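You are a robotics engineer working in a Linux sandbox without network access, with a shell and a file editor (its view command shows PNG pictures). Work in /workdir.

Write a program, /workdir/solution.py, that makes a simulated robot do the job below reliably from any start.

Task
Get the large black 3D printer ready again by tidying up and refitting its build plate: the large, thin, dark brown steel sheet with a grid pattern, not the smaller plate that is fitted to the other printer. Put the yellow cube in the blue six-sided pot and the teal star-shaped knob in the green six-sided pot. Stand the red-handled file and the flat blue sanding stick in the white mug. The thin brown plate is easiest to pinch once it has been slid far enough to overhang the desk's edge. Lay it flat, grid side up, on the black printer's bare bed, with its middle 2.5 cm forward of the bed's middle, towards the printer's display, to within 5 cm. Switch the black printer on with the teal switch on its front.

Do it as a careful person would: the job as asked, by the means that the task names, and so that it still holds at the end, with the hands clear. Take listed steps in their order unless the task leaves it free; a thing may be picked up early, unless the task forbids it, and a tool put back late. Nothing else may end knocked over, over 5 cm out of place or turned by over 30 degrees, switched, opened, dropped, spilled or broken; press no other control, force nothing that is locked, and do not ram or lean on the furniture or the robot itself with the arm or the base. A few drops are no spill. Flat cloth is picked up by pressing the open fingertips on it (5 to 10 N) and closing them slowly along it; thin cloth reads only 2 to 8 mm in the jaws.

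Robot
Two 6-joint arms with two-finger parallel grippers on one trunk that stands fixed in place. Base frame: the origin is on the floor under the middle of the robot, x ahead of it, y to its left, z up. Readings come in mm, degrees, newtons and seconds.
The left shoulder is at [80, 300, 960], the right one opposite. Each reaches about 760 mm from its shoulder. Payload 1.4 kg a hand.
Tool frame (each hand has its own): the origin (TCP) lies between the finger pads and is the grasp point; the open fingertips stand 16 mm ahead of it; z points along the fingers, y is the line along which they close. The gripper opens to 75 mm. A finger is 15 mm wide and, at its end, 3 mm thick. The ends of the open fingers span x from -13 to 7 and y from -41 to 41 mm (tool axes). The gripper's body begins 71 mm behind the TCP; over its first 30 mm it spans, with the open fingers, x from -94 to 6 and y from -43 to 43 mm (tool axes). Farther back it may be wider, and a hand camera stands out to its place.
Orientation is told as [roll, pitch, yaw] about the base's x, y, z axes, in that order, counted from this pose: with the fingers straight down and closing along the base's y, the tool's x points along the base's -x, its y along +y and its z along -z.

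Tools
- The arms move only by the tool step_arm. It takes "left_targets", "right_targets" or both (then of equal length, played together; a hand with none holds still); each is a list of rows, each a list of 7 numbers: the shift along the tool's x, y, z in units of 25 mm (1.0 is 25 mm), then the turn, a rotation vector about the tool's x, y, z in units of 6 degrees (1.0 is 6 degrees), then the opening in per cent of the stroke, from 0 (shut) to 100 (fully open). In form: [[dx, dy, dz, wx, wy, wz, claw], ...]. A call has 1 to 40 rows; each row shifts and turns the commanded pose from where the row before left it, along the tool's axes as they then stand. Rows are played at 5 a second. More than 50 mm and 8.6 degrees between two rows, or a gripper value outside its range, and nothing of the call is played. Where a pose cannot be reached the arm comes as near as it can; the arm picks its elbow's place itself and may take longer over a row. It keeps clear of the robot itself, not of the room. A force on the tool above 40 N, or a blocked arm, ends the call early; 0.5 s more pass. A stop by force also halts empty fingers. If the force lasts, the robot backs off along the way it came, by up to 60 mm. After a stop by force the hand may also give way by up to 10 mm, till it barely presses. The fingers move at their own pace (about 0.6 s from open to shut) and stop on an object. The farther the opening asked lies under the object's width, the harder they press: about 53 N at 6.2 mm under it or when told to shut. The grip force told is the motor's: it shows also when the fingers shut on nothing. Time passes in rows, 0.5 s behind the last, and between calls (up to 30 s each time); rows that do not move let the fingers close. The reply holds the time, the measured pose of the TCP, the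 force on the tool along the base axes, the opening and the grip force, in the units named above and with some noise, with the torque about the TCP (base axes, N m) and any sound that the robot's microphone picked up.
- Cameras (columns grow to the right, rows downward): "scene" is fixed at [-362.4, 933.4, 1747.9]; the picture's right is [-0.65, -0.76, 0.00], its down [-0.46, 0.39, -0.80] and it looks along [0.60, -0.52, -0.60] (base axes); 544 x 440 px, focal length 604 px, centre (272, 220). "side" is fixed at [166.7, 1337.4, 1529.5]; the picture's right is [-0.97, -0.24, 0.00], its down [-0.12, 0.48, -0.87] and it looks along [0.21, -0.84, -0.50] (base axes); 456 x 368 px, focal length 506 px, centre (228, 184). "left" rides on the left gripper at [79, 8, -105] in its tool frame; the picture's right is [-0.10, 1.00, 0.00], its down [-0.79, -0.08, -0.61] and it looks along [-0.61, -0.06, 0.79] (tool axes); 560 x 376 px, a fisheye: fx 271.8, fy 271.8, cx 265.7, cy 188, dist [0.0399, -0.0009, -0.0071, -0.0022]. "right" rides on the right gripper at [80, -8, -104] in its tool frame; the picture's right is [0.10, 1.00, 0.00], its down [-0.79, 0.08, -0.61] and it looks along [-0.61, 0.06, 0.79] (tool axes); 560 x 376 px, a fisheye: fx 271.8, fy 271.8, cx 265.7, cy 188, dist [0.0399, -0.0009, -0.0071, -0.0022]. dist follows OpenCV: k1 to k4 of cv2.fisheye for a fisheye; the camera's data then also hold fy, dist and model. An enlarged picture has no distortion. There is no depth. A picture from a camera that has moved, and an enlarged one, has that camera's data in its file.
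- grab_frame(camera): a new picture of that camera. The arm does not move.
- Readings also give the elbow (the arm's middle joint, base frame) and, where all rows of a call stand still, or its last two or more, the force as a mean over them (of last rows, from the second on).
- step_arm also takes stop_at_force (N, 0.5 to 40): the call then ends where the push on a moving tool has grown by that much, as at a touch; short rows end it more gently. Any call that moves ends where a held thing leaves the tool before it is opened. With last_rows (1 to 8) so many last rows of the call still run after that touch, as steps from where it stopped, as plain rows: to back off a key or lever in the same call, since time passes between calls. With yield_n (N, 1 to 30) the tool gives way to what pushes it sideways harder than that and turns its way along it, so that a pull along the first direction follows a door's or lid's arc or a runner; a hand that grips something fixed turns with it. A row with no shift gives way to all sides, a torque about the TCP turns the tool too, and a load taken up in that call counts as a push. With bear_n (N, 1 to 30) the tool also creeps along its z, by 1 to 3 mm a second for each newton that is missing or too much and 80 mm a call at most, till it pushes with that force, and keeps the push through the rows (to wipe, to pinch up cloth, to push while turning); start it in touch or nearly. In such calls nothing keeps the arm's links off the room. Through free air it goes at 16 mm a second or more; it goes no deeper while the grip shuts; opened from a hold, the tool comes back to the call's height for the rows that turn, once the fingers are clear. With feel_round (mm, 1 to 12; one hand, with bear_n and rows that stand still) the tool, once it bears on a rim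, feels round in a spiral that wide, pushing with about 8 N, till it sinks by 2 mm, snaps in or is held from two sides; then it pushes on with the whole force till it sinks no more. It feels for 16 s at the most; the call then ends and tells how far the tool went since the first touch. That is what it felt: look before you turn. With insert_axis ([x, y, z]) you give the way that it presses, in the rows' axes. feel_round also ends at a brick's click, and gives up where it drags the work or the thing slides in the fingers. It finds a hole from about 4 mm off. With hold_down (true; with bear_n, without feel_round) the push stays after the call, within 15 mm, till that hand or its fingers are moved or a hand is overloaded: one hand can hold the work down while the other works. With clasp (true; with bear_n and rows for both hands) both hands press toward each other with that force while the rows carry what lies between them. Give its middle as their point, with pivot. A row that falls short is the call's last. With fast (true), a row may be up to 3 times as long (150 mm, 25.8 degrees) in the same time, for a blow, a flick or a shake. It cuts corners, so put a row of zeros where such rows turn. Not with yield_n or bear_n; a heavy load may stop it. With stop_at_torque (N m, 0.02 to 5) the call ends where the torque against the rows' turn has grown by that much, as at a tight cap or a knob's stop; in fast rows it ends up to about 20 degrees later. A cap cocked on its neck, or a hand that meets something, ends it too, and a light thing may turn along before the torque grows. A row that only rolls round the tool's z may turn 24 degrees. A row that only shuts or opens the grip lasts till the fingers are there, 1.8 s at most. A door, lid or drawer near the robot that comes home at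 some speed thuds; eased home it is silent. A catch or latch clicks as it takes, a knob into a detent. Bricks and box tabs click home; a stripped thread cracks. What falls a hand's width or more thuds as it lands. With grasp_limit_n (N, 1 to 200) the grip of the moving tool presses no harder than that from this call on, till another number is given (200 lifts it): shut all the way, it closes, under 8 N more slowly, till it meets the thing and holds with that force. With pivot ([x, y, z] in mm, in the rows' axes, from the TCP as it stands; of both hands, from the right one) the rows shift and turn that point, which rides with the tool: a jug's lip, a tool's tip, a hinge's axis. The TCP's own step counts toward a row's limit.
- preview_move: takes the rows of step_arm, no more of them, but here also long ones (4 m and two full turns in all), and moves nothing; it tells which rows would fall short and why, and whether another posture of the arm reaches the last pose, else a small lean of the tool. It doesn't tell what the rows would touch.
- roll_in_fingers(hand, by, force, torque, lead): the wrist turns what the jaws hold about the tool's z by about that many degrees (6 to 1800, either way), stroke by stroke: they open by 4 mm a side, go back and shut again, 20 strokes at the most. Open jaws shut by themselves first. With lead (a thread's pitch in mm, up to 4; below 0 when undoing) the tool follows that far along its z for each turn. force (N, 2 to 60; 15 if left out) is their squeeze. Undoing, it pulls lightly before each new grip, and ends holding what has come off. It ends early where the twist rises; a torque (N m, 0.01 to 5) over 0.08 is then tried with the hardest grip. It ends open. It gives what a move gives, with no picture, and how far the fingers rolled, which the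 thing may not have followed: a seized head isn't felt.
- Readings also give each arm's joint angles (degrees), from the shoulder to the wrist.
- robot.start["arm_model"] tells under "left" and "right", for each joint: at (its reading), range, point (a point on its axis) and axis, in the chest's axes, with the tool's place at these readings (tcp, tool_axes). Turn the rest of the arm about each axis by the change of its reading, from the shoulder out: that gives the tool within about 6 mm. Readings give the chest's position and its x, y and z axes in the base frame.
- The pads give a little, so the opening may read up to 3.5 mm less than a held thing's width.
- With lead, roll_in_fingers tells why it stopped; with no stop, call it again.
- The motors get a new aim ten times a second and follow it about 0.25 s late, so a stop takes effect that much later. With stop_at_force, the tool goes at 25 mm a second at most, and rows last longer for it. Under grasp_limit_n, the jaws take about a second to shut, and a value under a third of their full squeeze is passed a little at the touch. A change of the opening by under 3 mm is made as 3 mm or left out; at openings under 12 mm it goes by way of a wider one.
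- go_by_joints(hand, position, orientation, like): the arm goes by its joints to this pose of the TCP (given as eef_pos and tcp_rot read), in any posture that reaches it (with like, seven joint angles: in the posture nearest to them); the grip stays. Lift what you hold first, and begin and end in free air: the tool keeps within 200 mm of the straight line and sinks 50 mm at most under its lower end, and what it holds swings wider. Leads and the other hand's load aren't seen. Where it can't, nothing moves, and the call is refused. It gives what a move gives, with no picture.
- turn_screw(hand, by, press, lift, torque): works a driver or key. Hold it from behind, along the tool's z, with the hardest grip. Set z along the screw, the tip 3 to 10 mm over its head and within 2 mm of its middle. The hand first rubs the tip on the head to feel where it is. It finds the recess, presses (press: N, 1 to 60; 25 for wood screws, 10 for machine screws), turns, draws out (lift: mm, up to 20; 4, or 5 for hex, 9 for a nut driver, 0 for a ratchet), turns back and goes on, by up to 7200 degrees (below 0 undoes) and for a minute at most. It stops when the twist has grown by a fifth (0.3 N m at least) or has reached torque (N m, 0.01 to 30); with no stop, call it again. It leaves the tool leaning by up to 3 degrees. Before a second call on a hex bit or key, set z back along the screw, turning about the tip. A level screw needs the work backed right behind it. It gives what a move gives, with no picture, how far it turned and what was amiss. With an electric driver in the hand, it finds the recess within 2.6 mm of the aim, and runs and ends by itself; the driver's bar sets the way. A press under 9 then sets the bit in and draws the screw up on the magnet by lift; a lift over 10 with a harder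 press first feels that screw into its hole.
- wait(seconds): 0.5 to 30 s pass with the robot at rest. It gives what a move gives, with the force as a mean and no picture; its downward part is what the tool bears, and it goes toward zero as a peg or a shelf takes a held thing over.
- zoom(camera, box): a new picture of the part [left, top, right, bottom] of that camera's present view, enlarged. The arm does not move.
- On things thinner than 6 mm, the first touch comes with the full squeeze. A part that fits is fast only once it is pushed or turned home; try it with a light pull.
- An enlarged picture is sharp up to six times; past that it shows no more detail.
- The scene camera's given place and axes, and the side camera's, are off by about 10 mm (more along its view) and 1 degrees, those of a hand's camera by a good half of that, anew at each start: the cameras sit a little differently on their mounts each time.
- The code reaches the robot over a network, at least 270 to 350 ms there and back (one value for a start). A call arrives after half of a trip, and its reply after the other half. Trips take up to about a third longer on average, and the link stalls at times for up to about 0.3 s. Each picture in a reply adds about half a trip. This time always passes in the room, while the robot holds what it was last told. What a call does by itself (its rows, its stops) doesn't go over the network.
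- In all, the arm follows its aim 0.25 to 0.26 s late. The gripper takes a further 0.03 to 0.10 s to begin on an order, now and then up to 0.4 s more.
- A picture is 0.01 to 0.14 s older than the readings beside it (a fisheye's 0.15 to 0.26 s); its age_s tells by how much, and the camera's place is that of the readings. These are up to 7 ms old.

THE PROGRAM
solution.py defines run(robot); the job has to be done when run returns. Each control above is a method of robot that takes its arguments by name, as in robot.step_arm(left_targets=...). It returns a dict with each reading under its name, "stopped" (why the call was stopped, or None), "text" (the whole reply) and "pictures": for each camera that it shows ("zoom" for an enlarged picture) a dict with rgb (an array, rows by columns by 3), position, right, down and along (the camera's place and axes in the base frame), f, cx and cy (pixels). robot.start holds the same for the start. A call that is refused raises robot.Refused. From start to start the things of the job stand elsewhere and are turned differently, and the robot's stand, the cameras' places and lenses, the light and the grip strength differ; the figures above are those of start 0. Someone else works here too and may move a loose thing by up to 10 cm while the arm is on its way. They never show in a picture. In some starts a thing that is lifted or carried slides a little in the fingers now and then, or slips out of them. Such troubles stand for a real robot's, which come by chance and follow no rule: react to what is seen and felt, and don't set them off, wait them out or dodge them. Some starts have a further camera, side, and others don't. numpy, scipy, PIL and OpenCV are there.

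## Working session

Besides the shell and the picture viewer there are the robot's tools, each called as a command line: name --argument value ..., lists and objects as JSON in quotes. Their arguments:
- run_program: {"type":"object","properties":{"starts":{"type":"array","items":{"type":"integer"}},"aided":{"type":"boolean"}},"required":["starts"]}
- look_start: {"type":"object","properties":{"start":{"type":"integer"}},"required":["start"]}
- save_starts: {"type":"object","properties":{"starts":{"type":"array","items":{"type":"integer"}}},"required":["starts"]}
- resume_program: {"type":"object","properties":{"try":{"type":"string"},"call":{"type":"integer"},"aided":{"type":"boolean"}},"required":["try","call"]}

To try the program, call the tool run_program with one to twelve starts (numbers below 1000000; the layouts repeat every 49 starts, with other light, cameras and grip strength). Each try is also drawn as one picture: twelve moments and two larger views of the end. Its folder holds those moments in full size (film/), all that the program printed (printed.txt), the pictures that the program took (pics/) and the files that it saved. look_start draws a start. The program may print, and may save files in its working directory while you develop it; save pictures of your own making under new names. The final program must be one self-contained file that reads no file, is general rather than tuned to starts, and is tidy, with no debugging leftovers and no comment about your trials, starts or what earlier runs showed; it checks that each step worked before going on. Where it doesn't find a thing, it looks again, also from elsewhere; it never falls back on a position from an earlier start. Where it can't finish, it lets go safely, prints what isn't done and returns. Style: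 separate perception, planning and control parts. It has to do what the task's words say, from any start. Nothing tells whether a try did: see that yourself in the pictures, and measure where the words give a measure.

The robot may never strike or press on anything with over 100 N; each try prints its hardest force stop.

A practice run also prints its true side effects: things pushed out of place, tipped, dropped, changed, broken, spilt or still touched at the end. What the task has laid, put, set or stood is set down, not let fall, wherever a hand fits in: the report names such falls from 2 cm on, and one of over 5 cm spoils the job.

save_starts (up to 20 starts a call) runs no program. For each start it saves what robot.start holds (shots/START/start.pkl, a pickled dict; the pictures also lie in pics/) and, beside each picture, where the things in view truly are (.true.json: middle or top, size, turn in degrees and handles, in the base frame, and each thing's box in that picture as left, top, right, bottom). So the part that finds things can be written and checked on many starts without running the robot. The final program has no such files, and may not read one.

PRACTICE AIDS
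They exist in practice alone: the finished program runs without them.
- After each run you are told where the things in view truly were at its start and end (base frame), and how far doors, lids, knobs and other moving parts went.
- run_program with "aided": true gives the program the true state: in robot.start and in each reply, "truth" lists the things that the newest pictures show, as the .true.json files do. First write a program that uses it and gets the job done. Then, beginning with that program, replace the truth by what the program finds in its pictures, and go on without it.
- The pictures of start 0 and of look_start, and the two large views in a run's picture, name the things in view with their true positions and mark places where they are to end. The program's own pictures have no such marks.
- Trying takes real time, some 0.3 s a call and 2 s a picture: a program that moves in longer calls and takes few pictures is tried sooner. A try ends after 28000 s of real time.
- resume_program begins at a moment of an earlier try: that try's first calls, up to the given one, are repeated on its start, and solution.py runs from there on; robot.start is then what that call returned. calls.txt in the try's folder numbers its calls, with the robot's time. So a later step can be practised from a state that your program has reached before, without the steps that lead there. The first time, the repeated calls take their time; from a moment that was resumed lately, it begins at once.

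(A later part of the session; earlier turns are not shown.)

```bash
cd /workdir && cat src/00_geometry.py src/10_shapes.py
```

```text
"""Tidy a 3D printer's build plate, lay it on the printer's bed and switch the printer on.

Units are millimetres and degrees; poses are 4 x 4 matrices in the robot's base frame.
Parts: geometry and known shapes, perception, planning, control, and the job itself.
"""
import itertools
import math
from dataclasses import dataclass

import cv2
import numpy as np
from scipy.ndimage import binary_fill_holes, map_coordinates


class Trouble(Exception):
    """A step did not go as planned."""


# ======================================================================================
# Geometry
# ======================================================================================

UP = np.array([0.0, 0.0, 1.0])
FINGERS_DOWN = np.diag([-1.0, 1.0, -1.0])


def rot(x=0.0, y=0.0, z=0.0):
    """Rotation matrix of a rotation vector."""
    return cv2.Rodrigues(np.radians([x, y, z], dtype=float))[0]


def rotvec(matrix):
    return np.degrees(cv2.Rodrigues(np.ascontiguousarray(matrix[:3, :3]))[0].ravel())


def pose(position=(0.0, 0.0, 0.0), rotation=None):
    result = np.eye(4)
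    result[:3, 3] = position
    if rotation is not None:
        result[:3, :3] = rotation
    return result


def inverse(frame):
    back = frame[:3, :3].T
    return pose(-back @ frame[:3, 3], back)


def apply(frame, points):
    return np.asarray(points, float) @ frame[:3, :3].T + frame[:3, 3]


def shifted(frame, by):
    return pose(frame[:3, 3] + by, frame[:3, :3])


def nudge(six):
    """Small pose from three shifts and a rotation vector."""
    return pose(six[:3], rot(*six[3:]))


def difference(start, end):
    """The six numbers that nudge start onto end, in start's axes."""
    step = inverse(start) @ end
    return np.r_[step[:3, 3], rotvec(step)]


def gap(start, end):
    """Distance between two poses, with a degree counted as five millimetres."""
    step = difference(start, end)
    return max(np.linalg.norm(step[:3]), 5 * np.linalg.norm(step[3:]))


def apart(first, second):
    """Level distance between two poses."""
    return float(np.linalg.norm(first[:2, 3] - second[:2, 3]))


def between(start, end, part):
    turn = rotvec(start[:3, :3].T @ end[:3, :3])
    return pose(start[:3, 3] + part * (end[:3, 3] - start[:3, 3]), start[:3, :3] @ rot(*(part * turn)))


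def hand_axes(yaw, pitch=0.0, lean=0.0):
    """Fingers pitched away from the camera's side and leant along the closing line."""
    return rot(z=yaw) @ rot(x=lean) @ rot(y=-pitch) @ FINGERS_DOWN


def heading(vector):
    return math.degrees(math.atan2(vector[1], vector[0]))


def level(frame, height):
    """The frame put upright at a height, with its place and heading kept."""
    return pose((*frame[:2, 3], height), rot(z=heading(frame[:2, 0])))


def wrap(angle, period=360.0):
    return (angle + period / 2) % period - period / 2


def box_points(xs, ys, zs):
    return np.array(list(itertools.product(xs, ys, zs)), float)


def ring(radius, height, sides):
    angles = np.arange(sides) * 2 * np.pi / sides
    return np.c_[radius * np.cos(angles), radius * np.sin(angles), np.full(sides, float(height))]


class Kinematics:
    """One arm. Joints: azimuth, shoulder, elbow, wrist pitch, wrist bend and roll."""

    SHOULDER_OUT, UPPER_ARM, FOREARM, ELBOW_KINK = 20.0, 264.0, 252.3, 13.7
    WRIST_LINK, HAND_LENGTH, TCP_OFFSET = 74.0, 166.2, 44.2
    LOW = np.array([-140.0, -88.0, 24.0, -88.0, -88.0, -118.0])
    HIGH = np.array([140.0, 118.0, 175.0, 88.0, 88.0, 118.0])

    def __init__(self, root):
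        self.root = np.asarray(root, float)

    def chain(self, joints):
        """Tool pose; elbow, wrist and hand joints; the axis of the wrist's bend."""
        azimuth, shoulder, elbow, pitch, bend, roll = np.radians(joints)
        out = np.array([math.cos(azimuth), math.sin(azimuth), 0.0])
        across = np.array([-out[1], out[0], 0.0])

        def along(angle):
            return math.sin(angle) * out + math.cos(angle) * UP

        link = shoulder + elbow + pitch
        at_elbow = self.root + self.SHOULDER_OUT * out + self.UPPER_ARM * along(shoulder)
        at_wrist = at_elbow + self.FOREARM * along(shoulder + elbow - math.radians(self.ELBOW_KINK))
        at_hand = at_wrist + self.WRIST_LINK * along(link)
        z = math.cos(bend) * along(link) + math.sin(bend) * across
        x0 = along(link + math.pi / 2)
        y0 = math.cos(bend) * across - math.sin(bend) * along(link)
        x = math.cos(roll) * x0 + math.sin(roll) * y0
        y = math.cos(roll) * y0 - math.sin(roll) * x0
        tool = pose(at_hand + self.HAND_LENGTH * z + self.TCP_OFFSET * x, np.array([x, y, z]).T)
        return tool, (at_elbow, at_wrist, at_hand), x0

    def forward(self, joints):
        return self.chain(joints)[0]

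    def solve(self, tool):
        """Joints for a tool pose; the arm is stretched towards one that is too far away."""
        x, y, z = tool[:3, :3].T
        hand = tool[:3, 3] - self.TCP_OFFSET * x - self.HAND_LENGTH * z - self.root
        azimuth = math.atan2(hand[1], hand[0])
        cos, sin = math.cos(azimuth), math.sin(azimuth)
        bend = math.asin(max(-1.0, min(1.0, z[1] * cos - z[0] * sin)))
        link = math.atan2(z[0] * cos + z[1] * sin, z[2]) % (2 * math.pi)
        out = math.hypot(hand[0], hand[1]) - self.SHOULDER_OUT - self.WRIST_LINK * math.sin(link)
        up = hand[2] - self.WRIST_LINK * math.cos(link)
        span, a, b = math.hypot(out, up), self.UPPER_ARM, self.FOREARM
        fold = math.acos(max(-1.0, min(1.0, (span * span - a * a - b * b) / (2 * a * b))))
        shoulder = math.atan2(out, up) - math.atan2(b * math.sin(fold), a + b * math.cos(fold))
        elbow = fold + math.radians(self.ELBOW_KINK)
        x0 = np.array([cos * math.cos(link), sin * math.cos(link), -math.sin(link)])
        roll = math.atan2(-(y @ x0), x @ x0)
        return np.degrees([azimuth, shoulder, elbow, link - shoulder - elbow, bend, roll])

    def margin(self, joints):
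        """Degrees left to the joints' ends; the elbow's end is taken short of the stretched arm."""
        return min((joints - self.LOW).min(), (self.HIGH - joints).min())

    def stretch(self, joints):
        """How sharply the elbow answers a change of reach: 1 when it is square, more as it straightens."""
        return 1 / math.sin(math.radians(np.clip(joints[2] - self.ELBOW_KINK, 10.0, 90.0)))

    def gravity_torques(self, joints):
        """Rough torque of the arm's own weight on the three pitch joints, in N m."""
        azimuth = math.radians(joints[0])
        out = np.array([math.cos(azimuth), math.sin(azimuth), 0.0])
        tool, (elbow, wrist, hand), _ = self.chain(joints)
        e, w, h, t = ((p - self.root) @ out - self.SHOULDER_OUT for p in (elbow, wrist, hand, tool[:3, 3]))
        masses = np.array([1.3, 1.0, 0.85, 0.7])
        places = np.array([e / 2, (e + w) / 2, h, (h + t) / 2])
        return 9.8e-3 * np.array([masses @ places, masses[1:] @ (places[1:] - e), masses[2:] @ (places[2:] - w)])


# ======================================================================================
# Known shapes
# ======================================================================================

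DESK = 740.0              # The world's frame is put where the desk top is seen, at this height.
PLATE_TOP = DESK + 1.0
SHEET_DEPTH, SHEET_WIDTH = 250.0, 300.0
TAB_DEPTH, TAB_WIDTH, TAB_HEIGHT = 25.0, 80.0, 12.0
TAB_X = -(SHEET_DEPTH + TAB_DEPTH) / 2   # The plate's origin is under the middle of its sheet.
FULL_OPENING, TIP = 75.0, 16.0

FINGER_Z = np.array([-53.0, -41.0, -30.0, -25.0, -20.0, -15.0, -10.0, -5.0, 0.0, 5.0, 10.0, 13.0])
FINGER_THICKNESS = np.array([23.7, 19.0, 14.4, 12.5, 10.3, 8.2, 6.6, 5.7, 4.8, 3.8, 2.8, 2.4])
FINGER_FACE = 6.3


def gripper_parts(opening):
    """Convex pieces of the gripper that its own camera sees, in the tool's frame."""
    half = opening / 2
    slices = ((16.0, -4.0, 2.0), (10.0, -15.0, 2.8), (-10.0, -27.0, 6.6), (-30.0, -39.0, 14.4),
              (-53.0, -55.0, 23.7), (-72.0, -70.0, 21.0))
    parts = [box_points((-94.0, 8.0), (-46.0, 46.0), (-100.0, -64.0))]
    for side in (-1, 1):
        rims = [box_points((back, FINGER_FACE), (side * half, side * (half + thick)), (z,)) for z, back, thick in slices]
        parts += [np.r_[a, b] for a, b in zip(rims, rims[1:])]
    return parts


def finger_edges(opening):
    """Points along the outer front and back edges of both fingers."""
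    z = np.linspace(-53.0, TIP, 24)
    thick, back = np.interp(z, FINGER_Z, FINGER_THICKNESS), np.interp(z, (-53, -30, -10, 10, TIP), (-55, -39, -27, -15, -4))
    return np.concatenate([np.c_[x, side * (opening / 2 + share * thick), z]
                           for side in (-1, 1) for x, share in ((np.full(24, FINGER_FACE), 1.0), (back, 0.4))])


def finger_outline(opening):
    """Points on the fingers' outer edges and tips, and the direction in which each edge runs."""
    z = np.linspace(-50.0, 12.0, 32)
    thick = np.interp(z, FINGER_Z, FINGER_THICKNESS)
    points, runs = [], []
    for side in (-1, 1):
        points.append(np.c_[np.full(32, FINGER_FACE), side * (opening / 2 + thick), z])
        runs.append(-side * np.c_[np.zeros(32), side * np.gradient(thick, z), np.ones(32)])
        points.append(np.tile([6.0, side * (opening / 2 + 0.7), 15.3], (4, 1)))
        runs.append(np.tile([0.0, 1.0, 0.0], (4, 1)))
    return np.concatenate(points), np.concatenate(runs)


def plate_outline():
    """Points round the sheet, bar the tab, and the direction in which each edge runs."""
    x, y = SHEET_DEPTH / 2, SHEET_WIDTH / 2
    corners = np.array([[-x, -y, 0.7], [-x, y, 0.7], [x, y, 0.7], [x, -y, 0.7]])
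    points, runs = [], []
    for start, end in zip(corners, np.roll(corners, -1, axis=0)):
        points.append(start + np.linspace(0.03, 0.97, 40)[:, None] * (end - start))
        runs.append(np.tile((end - start) / np.linalg.norm(end - start), (40, 1)))
    points, runs = np.concatenate(points), np.concatenate(runs)
    free = (points[:, 0] > 1 - x) | (np.abs(points[:, 1]) > TAB_WIDTH / 2 + 15)
    return points[free], runs[free]


def drum(radius, low, high, sides=16):
    return np.r_[ring(radius, low, sides), ring(radius, high, sides)]


def knob_parts():
    """Five lobes and the hub."""
    angles = np.radians(np.arange(-36, 37, 9))
    rim = (17.5 + 3 * np.cos(5 * angles))[:, None] * np.c_[np.cos(angles), np.sin(angles)]
    lobe = np.array([(x, y, z) for x, y in (*rim, (0, 0)) for z in (0, 12)])
    return [lobe @ rot(z=turn) for turn in range(0, 360, 72)] + [drum(7.5, 12, 24)]


def file_handle():
    """An oval bar with blunted ends."""
    stations = ((-34.0, 0.69), (-31.8, 1.0), (31.8, 1.0), (34.0, 0.69))
    return np.array([(x, 6.7 * size * y, 6 + 6 * size * z) for x, size in stations for y, z, _ in ring(1, 0, 12)])


@dataclass(frozen=True, eq=False)
class Kind:
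    """What a thing looks like. Its frame lies in its foot; a rod runs along x."""

    name: str
    colour: tuple           # First and last hue and least saturation; empty for a pale thing.
    parts: list             # Convex pieces that have this colour.
    period: float           # The turn after which it looks the same; 0 if its heading is of no concern.
    height: float = 0.0
    radius: float = 0.0     # Round the span below, which together make its footprint.
    span: tuple = (0.0, 0.0)
    width: float = 0.0      # Between the jaws.
    face: tuple = ()        # Pieces whose outline is fitted, if not all the parts.
    weights: tuple = ()     # A mix of red, green and blue that rises at that outline, if its tint doesn't do.

    @property
    def middle(self):
        return np.concatenate(self.parts).mean(axis=0)

    @property
    def is_rod(self):
        return self.period == 180

    @property
    def balls(self):
        """Balls that enclose it, as rows of x, y, z and radius."""
        radius = self.radius if self.is_rod else self.height / 2 + 3
        return np.array([[x, 0.0, self.height / 2, radius] for x in np.unique(np.linspace(*self.span, 6))])


POT_PARTS, POT_MOUTH, FLOOR = [np.r_[ring(27.0, 0.0, 6), ring(36.0, 56.0, 6)]], 28.5, 4.5
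CUBE = Kind("yellow cube", (31, 60, 0.5), [box_points((-12.5, 12.5), (-12.5, 12.5), (0, 25))], 90,
            height=25.0, radius=16.0, width=25.0,
            face=(box_points((-12.3, 12.3), (-12.3, 12.3), (25,)),), weights=(0, -1, 0))
KNOB = Kind("teal knob", (160, 203, 0.36), knob_parts(), 72, height=24.0, radius=20.0, width=15.0, weights=(1, -1, 0))
STICK = Kind("sanding stick", (212, 245, 0.38), [box_points((-70, 70), (-9, 9), (0.5, 6.7))], 180,
             height=7.0, radius=9.0, span=(-70.0, 70.0), width=18.0)
FILE = Kind("file", (345, 6, 0.5), [file_handle()], 180,
            height=12.0, radius=7.0, span=(-35.0, 125.0), width=14.0, weights=(-1, 2, -1))
BLUE_POT = Kind("blue pot", (212, 335, 0.22), POT_PARTS, 60, height=56.0, radius=36.0)
GREEN_POT = Kind("green pot", (33, 158, 0.2), POT_PARTS, 60, height=56.0, radius=36.0)
MUG = Kind("white mug", (), [np.r_[ring(34.5, 0.0, 24), drum(39.3, 5.0, 95.0, 24)]], 0,
           height=95.0, radius=39.0, weights=(0.65, 0, -1.3))
MUG_HANDLE_REACH, MUG_HANDLE_TOP = 78.0, 85.0
LEANING = pose((-29.0, 0.0, FLOOR), rot(y=-57))   # In the mug's frame, with x up along a rod that rests on the rim.
HOLDERS = {CUBE: BLUE_POT, KNOB: GREEN_POT, FILE: MUG, STICK: MUG}

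# The printer's frame lies on the desk under its switch when that is off; x runs towards its back.
PANEL = pose((0.0, 0.0, 54.0), rot(y=-64.5))      # At the switch, with z out of the panel and x up along it.
SWITCH_TRAVEL, SWITCH_WIDTH, SWITCH_HEIGHT = 14.0, 8.0, 12.0
PRINTER = Kind("black printer", (), [apply(PANEL, box_points((-14, 26), (-152.5, -68.5), (-SWITCH_HEIGHT / 2,)))], 0,
               weights=(0, -1, 0))                # It is known by its pale display.
DESK_EDGE, PRINTER_SIDE, UPRIGHTS_FRONT = -100.0, 48.0, 237.0
BED_FRONT, BED_Y, BED_HEIGHT, SHEET_GOAL_X = 160.0, -132.0, 145.0, 260.0
PRINTER_PANEL = ((-7, 40), (-312, PRINTER_SIDE), (0, 90))
PRINTER_BED = ((BED_FRONT, 415), (-287, 23), (0, BED_HEIGHT))
PRINTER_BOXES = (((30, 425), (-312, PRINTER_SIDE), (0, 98)), ((70, 425), (-225, -40), (0, 115)),
                 ((UPRIGHTS_FRONT, 285), (67, 116), (0, 600)), ((UPRIGHTS_FRONT, 285), (-380, -331), (0, 600)),
                 ((195, 285), (-400, 135), (425, 600)), ((165, 240), (-305, -220), (395, 500)),
                 ((-40, 180), (-620, -420), (0, 220)), ((400, 600), (130, 365), (0, 240)),
                 ((520, 700), (-800, 1500), (0, 900)))    # Base, rails, frame and head; the spool, drawers and wall.
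```

```bash
cd /workdir && cat src/20_camera.py src/30_things.py
```

```text
# ======================================================================================
# Perception: pictures and self-calibration
# ======================================================================================


def jacobian(function, at, step=0.01):
    here = function(at)
    return here, np.array([(function(at + change) - here) / step for change in step * np.eye(len(at))]).T


def robust_fit(residuals, start, prior, scale, rounds=3):
    """Least squares that discounts outliers, drawn to zero by the prior's information."""
    values = np.array(start, float)
    for _ in range(rounds):
        errors, slopes = jacobian(residuals, values)
        weights = 1 / (scale ** 2 + errors ** 2)
        information = slopes.T @ (weights[:, None] * slopes)
        values -= np.linalg.solve(information + prior, slopes.T @ (weights * errors) + prior @ values)
    return values, information


class Lens:
    """A hand camera's fisheye; pixel centres have whole coordinates."""

    def __init__(self, picture):
        self.focal, self.bend = picture["f"], np.array(picture["dist"])
        self.centre = np.array([picture["cx"], picture["cy"]]) - 0.5
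        self.shape = picture["rgb"].shape[:2]
        offsets = np.dstack(np.meshgrid(np.arange(self.shape[1]), np.arange(self.shape[0]))) - self.centre
        radius = np.linalg.norm(offsets, axis=-1) + 1e-9
        angles = np.linspace(0.0, 1.4, 500)
        angle = np.interp(radius, self.radius(angles), angles)
        self.rays = np.dstack([offsets * (np.sin(angle) / radius)[..., None], np.cos(angle)])
        self.lit = angle < 1.03

    def radius(self, angle):
        capped = np.minimum(angle, 1.4) ** 2
        return self.focal * angle * np.polyval([*self.bend[::-1], 1.0], capped)

    def project(self, points):
        aside = np.hypot(points[..., 0], points[..., 1]) + 1e-9
        scale = self.radius(np.arctan2(aside, points[..., 2])) / aside
        return points[..., :2] * scale[..., None] + self.centre

    def paint(self, parts):
        """Mask of convex parts that are given in the camera's frame."""
        mask = np.zeros(self.shape, np.uint8)
        for part in parts:
            middles = (part[:, None] + part[None, ::max(1, len(part) // 8)]).reshape(-1, 3) / 2
            hull = cv2.convexHull(np.round(16 * self.project(np.r_[part, middles])).astype(np.int32))
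            cv2.fillConvexPoly(mask, hull, 1, shift=4)
        return mask > 0


def grown(mask, pixels):
    disc = cv2.getStructuringElement(cv2.MORPH_ELLIPSE, (2 * pixels + 1, 2 * pixels + 1))
    return cv2.dilate(mask.astype(np.uint8), disc) > 0


def sample(image, pixels, outside=0.0):
    return map_coordinates(image, [pixels[..., 1], pixels[..., 0]], order=1, cval=outside, output=np.float32)


class View:
    """A hand camera's picture, with its estimated pose and the pixels that the gripper leaves free."""

    def __init__(self, side, lens, rgb, joints, opening):
        self.side, self.lens, self.joints, self.opening = side, lens, joints, opening
        self.rgb = cv2.GaussianBlur(rgb.astype(np.float32), (0, 0), 0.7)
        self.warmth = self.rgb[..., 0] - self.rgb[..., 2]
        self.hue, self.saturation, self.value = cv2.split(cv2.cvtColor(self.rgb, cv2.COLOR_RGB2HSV))
        warm = self.coloured(4, 26, 0.33) & (self.warmth > 28)
        self.light, self.wood_warmth, wood_saturation = (
            float(np.median(image[warm])) if warm.sum() > 500 else usual
            for image, usual in ((self.value, 130.0), (self.warmth, 80.0), (self.saturation, 0.6)))
        self.grey = self.saturation < max(0.36, wood_saturation - 0.21)
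        self.wood, self.pale = warm & ~self.grey, self.grey & (self.value > 0.45 * self.light)
        self.pose = self.mount = self.free = None
        self.saw_plate = False

    def place(self, camera, mount):
        self.pose, self.mount = camera, mount
        gripper = self.lens.paint([apply(inverse(mount), part) for part in gripper_parts(self.opening)])
        self.free = self.lens.lit & ~grown(gripper, 3)

    def hide(self, parts):
        self.free = self.free & ~grown(self.paint(parts), 4)

    def coloured(self, first_hue, last_hue, saturation, value=18):
        return (((self.hue - first_hue) % 360 <= (last_hue - first_hue) % 360)
                & (self.saturation > saturation) & (self.value > value))

    def project(self, points):
        return self.lens.project(apply(inverse(self.pose), points))

    def paint(self, parts):
        back = inverse(self.pose)
        return self.lens.paint([apply(back, part) for part in parts])

    def shows(self, points):
        """The share of the points that lie in the free part of the picture."""
        return float(np.mean(sample(self.free, self.project(points))))

    def hit(self, rays, height):
        """Where rays, given in the camera's frame, meet a level plane."""
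        rays = rays @ self.pose[:3, :3].T
        reach = (height - self.pose[2, 3]) / np.minimum(rays[..., 2], -0.01)
        return self.pose[:3, 3] + rays * reach[..., None]


@dataclass
class Fit:
    """Result of fitting an outline: six numbers, their information, and which points showed and fitted."""

    change: np.ndarray
    information: np.ndarray
    shown: np.ndarray
    good: np.ndarray

    @property
    def share(self):
        return self.good.sum() / max(1, self.shown.sum())


def fit_outline(lens, image, free, outline, camera_at, spread, reaches, least_rise=18.0):
    """Lay an outline on the image's rises; camera_at turns the fit's numbers into the camera's pose."""
    points, runs = outline
    prior, change = np.linalg.inv(spread), np.zeros(6)

    def pixels(six, of):
        return lens.project(apply(inverse(camera_at(six)), of))

    for reach in reaches:
        places = pixels(change, points)
        along = pixels(change, points + 0.5 * runs) - places
        outward = np.c_[along[:, 1], -along[:, 0]] / (np.linalg.norm(along, axis=1)[:, None] + 1e-9)
        steps = np.arange(-reach - 1.5, reach + 1.6, 0.5)
        line = places[:, None] + steps[None, :, None] * outward[:, None]
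        values = np.where(sample(free, line) > 0.99, sample(image, line), np.nan)
        rise = np.nan_to_num(values[:, 4:] - values[:, :-4])
        top = np.argmax(rise[:, 1:-1], axis=1) + 1
        before, peak, after = (rise[np.arange(len(top)), top + k] for k in (-1, 0, 1))
        offsets = steps[top + 2] + 0.25 * np.clip((before - after) / (before - 2 * peak + after - 1e-6), -2, 2)
        edges = places + offsets[:, None] * outward
        found, shown = (peak > least_rise) & (before > 0) & (after > 0), sample(free, places) > 0.99
        if found.sum() < 12:
            return Fit(change, np.zeros((6, 6)), shown, np.zeros_like(found))

        def misses(six):
            return np.sum((pixels(six, points) - edges) * outward, axis=1)

        change, information = robust_fit(lambda six: misses(six)[found], change, prior, max(0.5, reach / 7))
    return Fit(change, information, shown, found & shown & (np.abs(misses(change)) < 0.9))


def sides_found(outline, fit):
    return int(np.sum(np.unique(outline[1][fit.good], axis=0, return_counts=True)[1] >= 8))


class Calibration:
    """Kalman filter for both arms' errors and the plate's pose, fed by the plate's and fingers' outlines.

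    An arm's numbers: joint offsets (6), camera mount (6), sag (3), shift (3) and tilt (2) of its root.
    The shift is counted at the tool in the rest posture, where the readings are off by little but a turn.
    """

    ARM_MEAN = np.r_[0.0, -0.6, np.zeros(10), 0.06, 0.06, 0.25, 0.0, 0.0, 1.7, 0.0, -0.6]
    ARM_SPREAD = np.r_[0.7, 1.2, 1.2, 2.8, 1.8, 2.8, [5.0] * 3, [0.7] * 3, 0.05, 0.08, 0.3, 5.0, 5.0, 7.0, 0.6, 0.6]
    VIEW_NOISE = np.diag(np.r_[[1.0] * 3, [0.18] * 3] ** 2)
    SLOTS = {"left": slice(0, 20), "right": slice(20, 40)}
    PLATE = slice(40, 43)
    REST = np.array([0.0, 27.0, 93.0, 60.0, 0.0, 0.0])

    def __init__(self, kinematics, mounts):
        self.kinematics, self.mounts = kinematics, mounts
        self.state = np.r_[self.ARM_MEAN, self.ARM_MEAN, np.zeros(3)]
        self.spread = np.diag(np.r_[self.ARM_SPREAD, self.ARM_SPREAD, np.ones(3)] ** 2)
        self.levers = jacobian(lambda joints: kinematics["left"].forward(joints)[:3, 3], self.REST)[1]

    def _root(self, side, errors):
        root = self.kinematics[side].root
        return pose(root + errors[15:18] - self.levers @ errors[:6], rot(*errors[18:20])) @ pose(-root)

    def _offsets(self, side, errors, joints):
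        return errors[:6] + np.r_[0.0, errors[12:15] * self.kinematics[side].gravity_torques(joints), 0.0, 0.0]

    def tool(self, side, joints, state=None):
        """True pose of the tool at these joint readings."""
        errors = (self.state if state is None else state)[self.SLOTS[side]]
        return self._root(side, errors) @ self.kinematics[side].forward(joints + self._offsets(side, errors, joints))

    def joints(self, side, tool):
        """Joint readings for a true pose, and the room left to the arm's limits there."""
        errors, arm = self.state[self.SLOTS[side]], self.kinematics[side]
        true = arm.solve(inverse(self._root(side, errors)) @ tool)
        joints = true - self._offsets(side, errors, true)
        return joints, min(arm.margin(joints), arm.margin(arm.solve(tool)) + 4)

    def mount(self, side, state=None):
        return self.mounts[side] @ nudge((self.state if state is None else state)[self.SLOTS[side]][6:12])

    def camera(self, side, joints, state=None):
        return self.tool(side, joints, state) @ self.mount(side, state)

    def plate(self, state=None):
        x, y, yaw = (self.state if state is None else state)[self.PLATE]
        return pose((x, y, DESK), rot(z=yaw))

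    def put_plate(self, frame, shift=25.0, turn=6.0):
        """Forget what was known of the plate, and take it to lie about here."""
        self.state[self.PLATE] = *frame[:2, 3], heading(frame[:2, 0])
        self.spread[self.PLATE, :] = self.spread[:, self.PLATE] = 0.0
        self.spread[self.PLATE, self.PLATE] = np.diag([shift ** 2, shift ** 2, turn ** 2])

    def expect(self, predict, noise):
        """A pose that depends on the state, and the covariance of a nudge on it."""
        frame = predict(self.state)
        _, slopes = jacobian(lambda state: difference(frame, predict(state)), self.state)
        return frame, slopes @ self.spread @ slopes.T + noise

    def learn(self, predict, noise, measured, information):
        state, noise = self.state, noise + np.linalg.inv(information + 1e-7 * np.eye(6))
        for _ in range(2):
            miss, slopes = jacobian(lambda trial: difference(measured, predict(trial)), state)
            gain = self.spread @ slopes.T @ np.linalg.inv(slopes @ self.spread @ slopes.T + noise)
            state = self.state + gain @ (slopes @ (state - self.state) - miss)
        keep = np.eye(len(state)) - gain @ slopes
        self.state, self.spread = state, keep @ self.spread @ keep.T + gain @ noise @ gain.T

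    def use_fingers(self, views):
        """Find the camera's place on the hand from views of the open fingers against the desk."""
        side, lens, noise = views[0].side, views[0].lens, np.diag(np.r_[[0.5] * 3, [0.1] * 3] ** 2)
        warmest = np.max([view.warmth for view in views], axis=0)

        def predict(state):
            return self.mount(side, state)

        mount, spread = self.expect(predict, noise)
        fit = fit_outline(lens, warmest, lens.lit, finger_outline(views[0].opening),
                          lambda six: mount @ nudge(six), spread, (26, 14, 8, 4, 2))
        if fit.share > 0.55:
            self.learn(predict, noise, mount @ nudge(fit.change), fit.information)
        return fit.share > 0.55

    def use_plate(self, view):
        """Refine everything by the plate's outline, if the view shows it where it should be."""
        def predict(state):
            return inverse(self.plate(state)) @ self.camera(view.side, view.joints, state)

        camera, spread = self.expect(predict, self.VIEW_NOISE)
        doubt = math.sqrt(np.trace(spread[:3, :3]) + 16 * np.trace(spread[3:, 3:]))
        reaches = [reach for reach in (26, 15, 8) if reach < 2.2 * doubt] + [5, 3, 2]
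        outline = plate_outline()
        fit = fit_outline(view.lens, view.warmth, view.free, outline, lambda six: camera @ nudge(six), spread, reaches,
                          least_rise=min(18.0, 0.25 * view.wood_warmth))
        view.saw_plate = (fit.good.sum() >= 30 and fit.share > 0.5 and sides_found(outline, fit) >= 2 + (doubt > 45)
                          and fit.change @ np.linalg.solve(spread, fit.change) < 45)
        if view.saw_plate:
            fitted = camera @ nudge(fit.change)
            self.learn(predict, self.VIEW_NOISE, fitted, fit.information)
            view.place(self.plate() @ fitted, self.mount(view.side))
        return view.saw_plate

    def place(self, view):
        view.place(self.camera(view.side, view.joints), self.mount(view.side))


# ======================================================================================
# Perception: things
# ======================================================================================

PLAIN_BLADE = 100.0
LYING = np.diag(np.array([25.0, 25.0, 0.05, 0.05, 0.05, 20.0]) ** 2)
STANDING_FAST = np.diag(np.array([25.0, 25.0, 2.0, 0.3, 0.3, 2.0]) ** 2)


def silhouette(parts, eye):
    """Points on the outline of convex parts as seen from the eye, and the direction in which it runs."""
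    along = np.concatenate(parts).mean(axis=0) - eye
    right = np.cross(along, (0.3, 0.7, 0.1))
    axes = np.array([axis / np.linalg.norm(axis) for axis in (right, np.cross(along, right), along)])

    def flat(points):
        seen = (points - eye) @ axes.T
        return np.float32(1000 * seen[:, :2] / seen[:, 2:])

    hulls = [part[cv2.convexHull(flat(part), returnPoints=False).ravel()] for part in parts]
    points, runs = [], []
    for hull in hulls:
        others = [flat(other) for other in hulls if other is not hull]
        for start, end in zip(hull, np.roll(hull, -1, axis=0)):
            count = math.ceil(np.linalg.norm(end - start) / 2.5)
            edge = start + (np.arange(count)[:, None] + 0.5) / count * (end - start)
            for point, place in zip(edge, flat(edge).tolist()):
                if all(cv2.pointPolygonTest(other, place, False) < 0 for other in others):
                    points.append(point)
                    runs.append((end - start) / np.linalg.norm(end - start))
    return np.array(points), np.array(runs)


def colour_mask(view, kind):
    return (binary_fill_holes(view.coloured(*kind.colour)) if kind.colour else view.pale) & view.free


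def painted(view, kind, frame):
    return view.paint([apply(frame, part) for part in kind.parts]) & view.free


def fit_thing(view, kind, frame, spread=LYING):
    """Refine a thing's pose by its outline; give the pose and a quality from 0 to 1."""
    mask = colour_mask(view, kind)
    own = mask & painted(view, kind, frame)
    if own.sum() < 25:
        return frame, 0.0
    if kind.weights:
        unlike = view.rgb @ np.float32(kind.weights)
    else:
        tint = np.median(view.rgb[own], axis=0)
        unlike = np.linalg.norm(np.cross(view.rgb, tint / np.linalg.norm(tint)), axis=-1)
    for reaches in ((12, 8), (5, 3), (2,)):
        camera = inverse(frame) @ view.pose
        fit = fit_outline(view.lens, unlike, view.free, silhouette(kind.face or kind.parts, camera[:3, 3]),
                          lambda six: inverse(nudge(six)) @ camera, spread, reaches, least_rise=7.0)
        frame = frame @ nudge(fit.change)
    body = painted(view, kind, frame)
    filled = (mask & body).sum() / max(1, body.sum())
    quality = fit.share * min(1.0, filled / (0.75 if kind.colour else 0.9)) ** 2 * min(1.0, fit.shown.mean() / 0.5)
    if kind is MUG:
        around = grown(body, 9) & ~grown(body, 3) & view.free
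        quality *= min(1.0, (around & view.wood).sum() / max(1, around.sum()) / 0.55) ** 2
    if kind.is_rod:
        end = kind.parts[0][:, 0].max()
        beyond = box_points((-end - 11, -end - 7, end + 7, end + 11), (0,), (kind.height / 2,))
        quality *= 1 - 1.2 * sample(mask, view.project(apply(frame, beyond))).mean()
    return frame, quality


def colour_spots(view, kind, foot):
    """Rough poses of a thing from the patches of its colour."""
    mask = cv2.morphologyEx(colour_mask(view, kind).astype(np.uint8), cv2.MORPH_OPEN, np.ones((3, 3), np.uint8))
    count, labels, stats, _ = cv2.connectedComponentsWithStats(mask)
    for label in range(1, count):
        if stats[label, cv2.CC_STAT_AREA] < 40:
            continue
        hits = view.hit(view.lens.rays[labels == label], foot + kind.middle[2])
        centre = (hits.mean(axis=0) + np.median(hits, axis=0)) / 2
        if kind.is_rod:
            along = np.r_[np.linalg.eigh(np.cov(hits[:, :2].T))[1][:, 1], 0.0]
            half = kind.parts[0][:, 0].max()
            ends = np.percentile((hits - centre) @ along, (0.5, 99.5)) + (half, -half)
            frames = [pose(centre + end * along, rot(z=heading(along))) @ pose(-kind.middle) for end in ends]
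        else:
            frames = [pose(centre, rot(z=turn)) @ pose(-kind.middle) for turn in np.unique(kind.period * np.arange(3) / 3)]
        if np.linalg.norm(centre - view.pose[:3, 3]) < 750:
            yield from (frame for frame in frames if 0.3 < len(hits) / max(1, painted(view, kind, frame).sum()) < 2.2)


def mug_spots(view):
    """Rough poses of upright pale cylinders with wood beside and before them."""
    grid = np.array([(x, y, DESK) for x in range(250, 1000, 8) for y in range(-100, 850, 8)])
    away = (grid - view.pose[:3, 3]) * (1, 1, 0)
    away /= np.linalg.norm(away, axis=1, keepdims=True) + 1e-9
    aside = np.cross(away, UP)

    def share(mask, offsets):
        points = [grid + a * aside + b * away + c * UP for a, b, c in offsets]
        return sample(mask & view.free, view.project(np.array(points))).mean(axis=0)

    inside = share(view.pale, [*itertools.product((-28, 0, 28), (0,), (10, 45, 80)), (0, -28, 5), (0, 28, 90)])
    outside = share(view.wood, [*itertools.product((-48, 48), (0,), (0, 40, 80)), (0, -48, 0), (-34, -34, 0), (34, -34, 0)])
    score = inside * outside
    for _ in range(2):
        best = grid[score.argmax()]
        if score.max() > 0.35:
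            yield pose(best)
        score[np.linalg.norm(grid - best, axis=1) < 25] = 0.0


def blade_contrast(view, frame):
    """How plainly a file's blade shows ahead of its handle."""
    grid = box_points(np.arange(42.0, 118.0, 3.0), np.arange(-10.0, 10.1, 1.0), (6.0,)).reshape(-1, 21, 3)
    pixels = view.project(apply(frame, grid))
    rows = (sample(view.free, pixels) > 0.99).all(axis=1)
    if rows.sum() < 4:
        return None
    colours = np.dstack([sample(view.rgb[..., channel], pixels[rows]) for channel in range(3)])
    return float(np.abs(np.median(np.diff(colours, axis=1), axis=0)).sum())


def with_blade(view, frame, before):
    """Turn a file's frame so that x points along its blade; None if no blade can be there."""
    ways = [frame, frame @ pose(rotation=rot(z=180))]
    if before is not None and min(gap(before, way) for way in ways) < 30:
        return min(ways, key=lambda way: gap(before, way))
    seen = [blade_contrast(view, way) for way in ways]
    scores = [PLAIN_BLADE if contrast is None else contrast for contrast in seen]
    return ways[int(np.argmax(scores))] if max(scores) >= PLAIN_BLADE > 0.7 * min(scores) and any(seen) else None


def find(view, kind, before=None, within=math.inf):
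    """Pose and quality of the best match for a thing that stands on the desk or the plate."""
    foot = PLATE_TOP if kind in HOLDERS else DESK
    starts = mug_spots(view) if kind is MUG else colour_spots(view, kind, foot)
    if before is not None:
        starts = itertools.chain([level(before, foot)], (start for start in starts if apart(start, before) < within))
    best, most = None, 0.0
    for start in starts:
        frame, quality = fit_thing(view, kind, start, STANDING_FAST if kind is PRINTER else LYING)
        if kind is FILE:
            frame = with_blade(view, frame, before)
        elif before is not None and kind.period:
            turn = difference(before, frame)[5]
            frame = frame @ pose(rotation=rot(z=wrap(turn, kind.period) - turn))
        if frame is not None and quality > most:
            best, most = frame, quality
        if most > 0.85:
            break
    return best, most


def shows_inside(view, kind, frame):
    """Whether a thing's colour shows in the mouth of its holder, which stands at the frame."""
    holder = HOLDERS[kind]
    mouth = drum(holder.radius, holder.height, holder.height + 12) if holder is MUG else ring(27.0, holder.height, 16)
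    region = view.paint([apply(frame, mouth)])
    return (colour_mask(view, kind) & region).sum() > (0.012 if holder is MUG else 0.05) * region.sum() > 0


def rod_lean(view, mug):
    """The heading towards which a rod leans out of the mug, or None if none shows there."""
    mask, top = colour_mask(view, FILE) | colour_mask(view, STICK), box_points((110, 138), (-4, 4), (-4, 4))
    scores = {}
    for turn in range(0, 360, 8):
        body = view.paint([apply(pose(mug[:3, 3], rot(z=turn)) @ LEANING, top)])
        scores[turn] = ((mask & body).sum() / max(1, body.sum())
                        - np.mean(np.r_[mask[grown(body, 16) & ~grown(body, 10)], 0]))
    best = max(scores, key=scores.get)
    return best if scores[best] > 0.3 else None


def hidden_by_mug(view, rod, kind, mug):
    """Whether a rod that has been let down is out of sight wherever the mug's wall should hide it."""
    grid = box_points(kind.span[1] - np.arange(0.0, 110.0, 3.0), (-16, 0, 16), (kind.height / 2,)).reshape(-1, 3, 3)
    pixels = view.project(apply(rod, grid))
    wall = ~grown(~view.paint([apply(mug, drum(MUG.radius, 0, MUG.height))]), 22) & view.lens.lit
    rows = pixels[(sample(wall, pixels) > 0.99).all(axis=1)]
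    left, middle, right = sample(view.rgb[..., 1], rows).T
    plain = (sample(view.grey, rows[:, 1]) > 0.5) & (np.abs(2 * middle - left - right) < 0.25 * (left + right))
    return plain.sum() >= 0.7 * len(plain)


def switch_travel(view, printer):
    """How far the teal switch stands from its off position, or None if it does not show."""
    panel = printer @ PANEL
    camera = inverse(panel) @ view.pose
    rays = view.lens.rays[colour_mask(view, KNOB)] @ camera[:3, :3].T
    hits = camera[:3, 3] + rays * ((1.0 - camera[2, 3]) / np.minimum(rays[:, 2:], -0.01))
    near = hits[(np.abs(hits[:, 0]) < 16) & (np.abs(hits[:, 1] + SWITCH_TRAVEL / 2) < 22)]
    return -float(near[:, 1].mean()) if len(near) > 30 else None


def plate_spots(view):
    """Rough poses of dark rectangles of the plate's size that have wood round them, the best first."""
    cell, cells = 5.0, 260
    depth, width = round(SHEET_DEPTH / cell), round(SHEET_WIDTH / cell)
    offsets = np.dstack([cell * (np.moveaxis(np.indices((cells, cells)), 0, -1) - cells / 2), np.zeros((cells, cells))])
    dark = view.grey & (view.value > 0.24 * view.light)
    spots = []
    for yaw in np.arange(-40.0, 41.0, 4.0):
        grid = apply(pose((500.0, 100.0, DESK), rot(z=yaw)), offsets)
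        pixels = view.project(grid)
        sheet, wood, free = (sample(mask & view.free, pixels) for mask in (dark, view.wood, view.free))
        sides = []
        for axis, half, size in ((0, depth // 2, (width, 1)), (1, width // 2, (1, depth))):
            for sign in (-1, 1):
                edge = np.roll(sheet, sign * 2, axis) * np.roll(wood, -sign, axis)
                edge = cv2.dilate(edge, np.ones((3, 3), np.uint8))
                sides.append(np.roll(cv2.blur(edge, size), -sign * half, axis))
        score = np.sqrt(sides).mean(axis=0) - 2 * cv2.blur(free - sheet, (width - 6, depth - 6))
        spots.append((score.max(), pose(grid[np.unravel_index(score.argmax(), score.shape)], rot(z=yaw))))
    return [frame for score, frame in sorted(spots, key=lambda spot: -spot[0])[:3] if score > 0.25]


def plate_on_bed(view, expected):
    """Pose of the plate on the black bed, by its brighter outline; None if it does not show there."""
    camera, outline = inverse(expected) @ view.pose, plate_outline()
    fit = fit_outline(view.lens, -view.rgb[..., 1], view.free, outline, lambda six: inverse(nudge(six)) @ camera,
                      np.diag(np.array([20.0, 12.0, 3.0, 0.4, 0.4, 3.0]) ** 2), (20, 12, 7, 4, 2), least_rise=5.0)
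    return expected @ nudge(fit.change) if fit.good.sum() >= 30 and sides_found(outline, fit) >= 2 else None


class Frames(dict):
    def __missing__(self, kind):
        raise Trouble(f"the {kind.name} has not been found")


class Scene:
    """The latest pose of each thing, as the views have shown it."""

    SURE, STILL_THERE = 0.52, 0.38

    def __init__(self, calibration):
        self.calibration, self.frames, self.stowed = calibration, Frames(), set()
        self.plate_on_desk, self.surveying = False, True
        self.lean = None        # The heading of a rod that is in the mug.

    def take(self, view):
        """Refine the calibration and the view's pose by the plate, and follow the plate if it has moved."""
        calibration = self.calibration
        if self.plate_on_desk and not calibration.use_plate(view):
            if view.shows(apply(calibration.plate(), plate_outline()[0])) > 0.6:
                self.refit_plate(view, plate_spots(view))

    def refit_plate(self, view, frames):
        """Fit the plate afresh, from each of these rough poses in turn; tell whether it was found."""
        calibration = self.calibration
        kept = calibration.state.copy(), calibration.spread.copy()
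        for frame in frames:
            calibration.put_plate(frame)
            if calibration.use_plate(view):
                self.plate_on_desk = True
                return True
        calibration.state, calibration.spread = kept
        return False

    def notice(self, kind, views, within=math.inf):
        """Take the best sighting of a thing in the views; tell whether there is one."""
        before = self.frames.get(kind)
        frame, quality = max((find(view, kind, before, within) for view in views), key=lambda seen: seen[1])
        seen = quality > self.SURE or quality > self.STILL_THERE and before is not None and apart(frame, before) < 6
        seen = seen and (kind is PRINTER or not self.in_furniture(shifted(frame, (kind.radius / 2, 0, 20))))
        if seen:
            self.frames[kind] = frame
        if seen and kind is MUG:
            self.lean = next((lean for lean in (rod_lean(views[-1], frame), self.lean) if lean is not None), None)
        return seen

    def in_furniture(self, frame):
        if PRINTER not in self.frames:
            return False
        place = apply(inverse(self.frames[PRINTER]), frame[:3, 3])
        return any(all(low < at < high for at, (low, high) in zip(place, box)) for box in PRINTER_BOXES)

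    def on_plate(self):
        """The things that, as far as is known, still lie on the plate."""
        places = {kind: apply(inverse(self.calibration.plate()) @ self.frames[kind], [(x, 0, 0) for x in kind.span])
                  for kind in HOLDERS if kind in self.frames and kind not in self.stowed}
        return [kind for kind, ends in places.items()
                if (np.abs(ends[:, :2]) < (SHEET_DEPTH / 2 + 15, SHEET_WIDTH / 2 + 15)).all(axis=1).any()]
```

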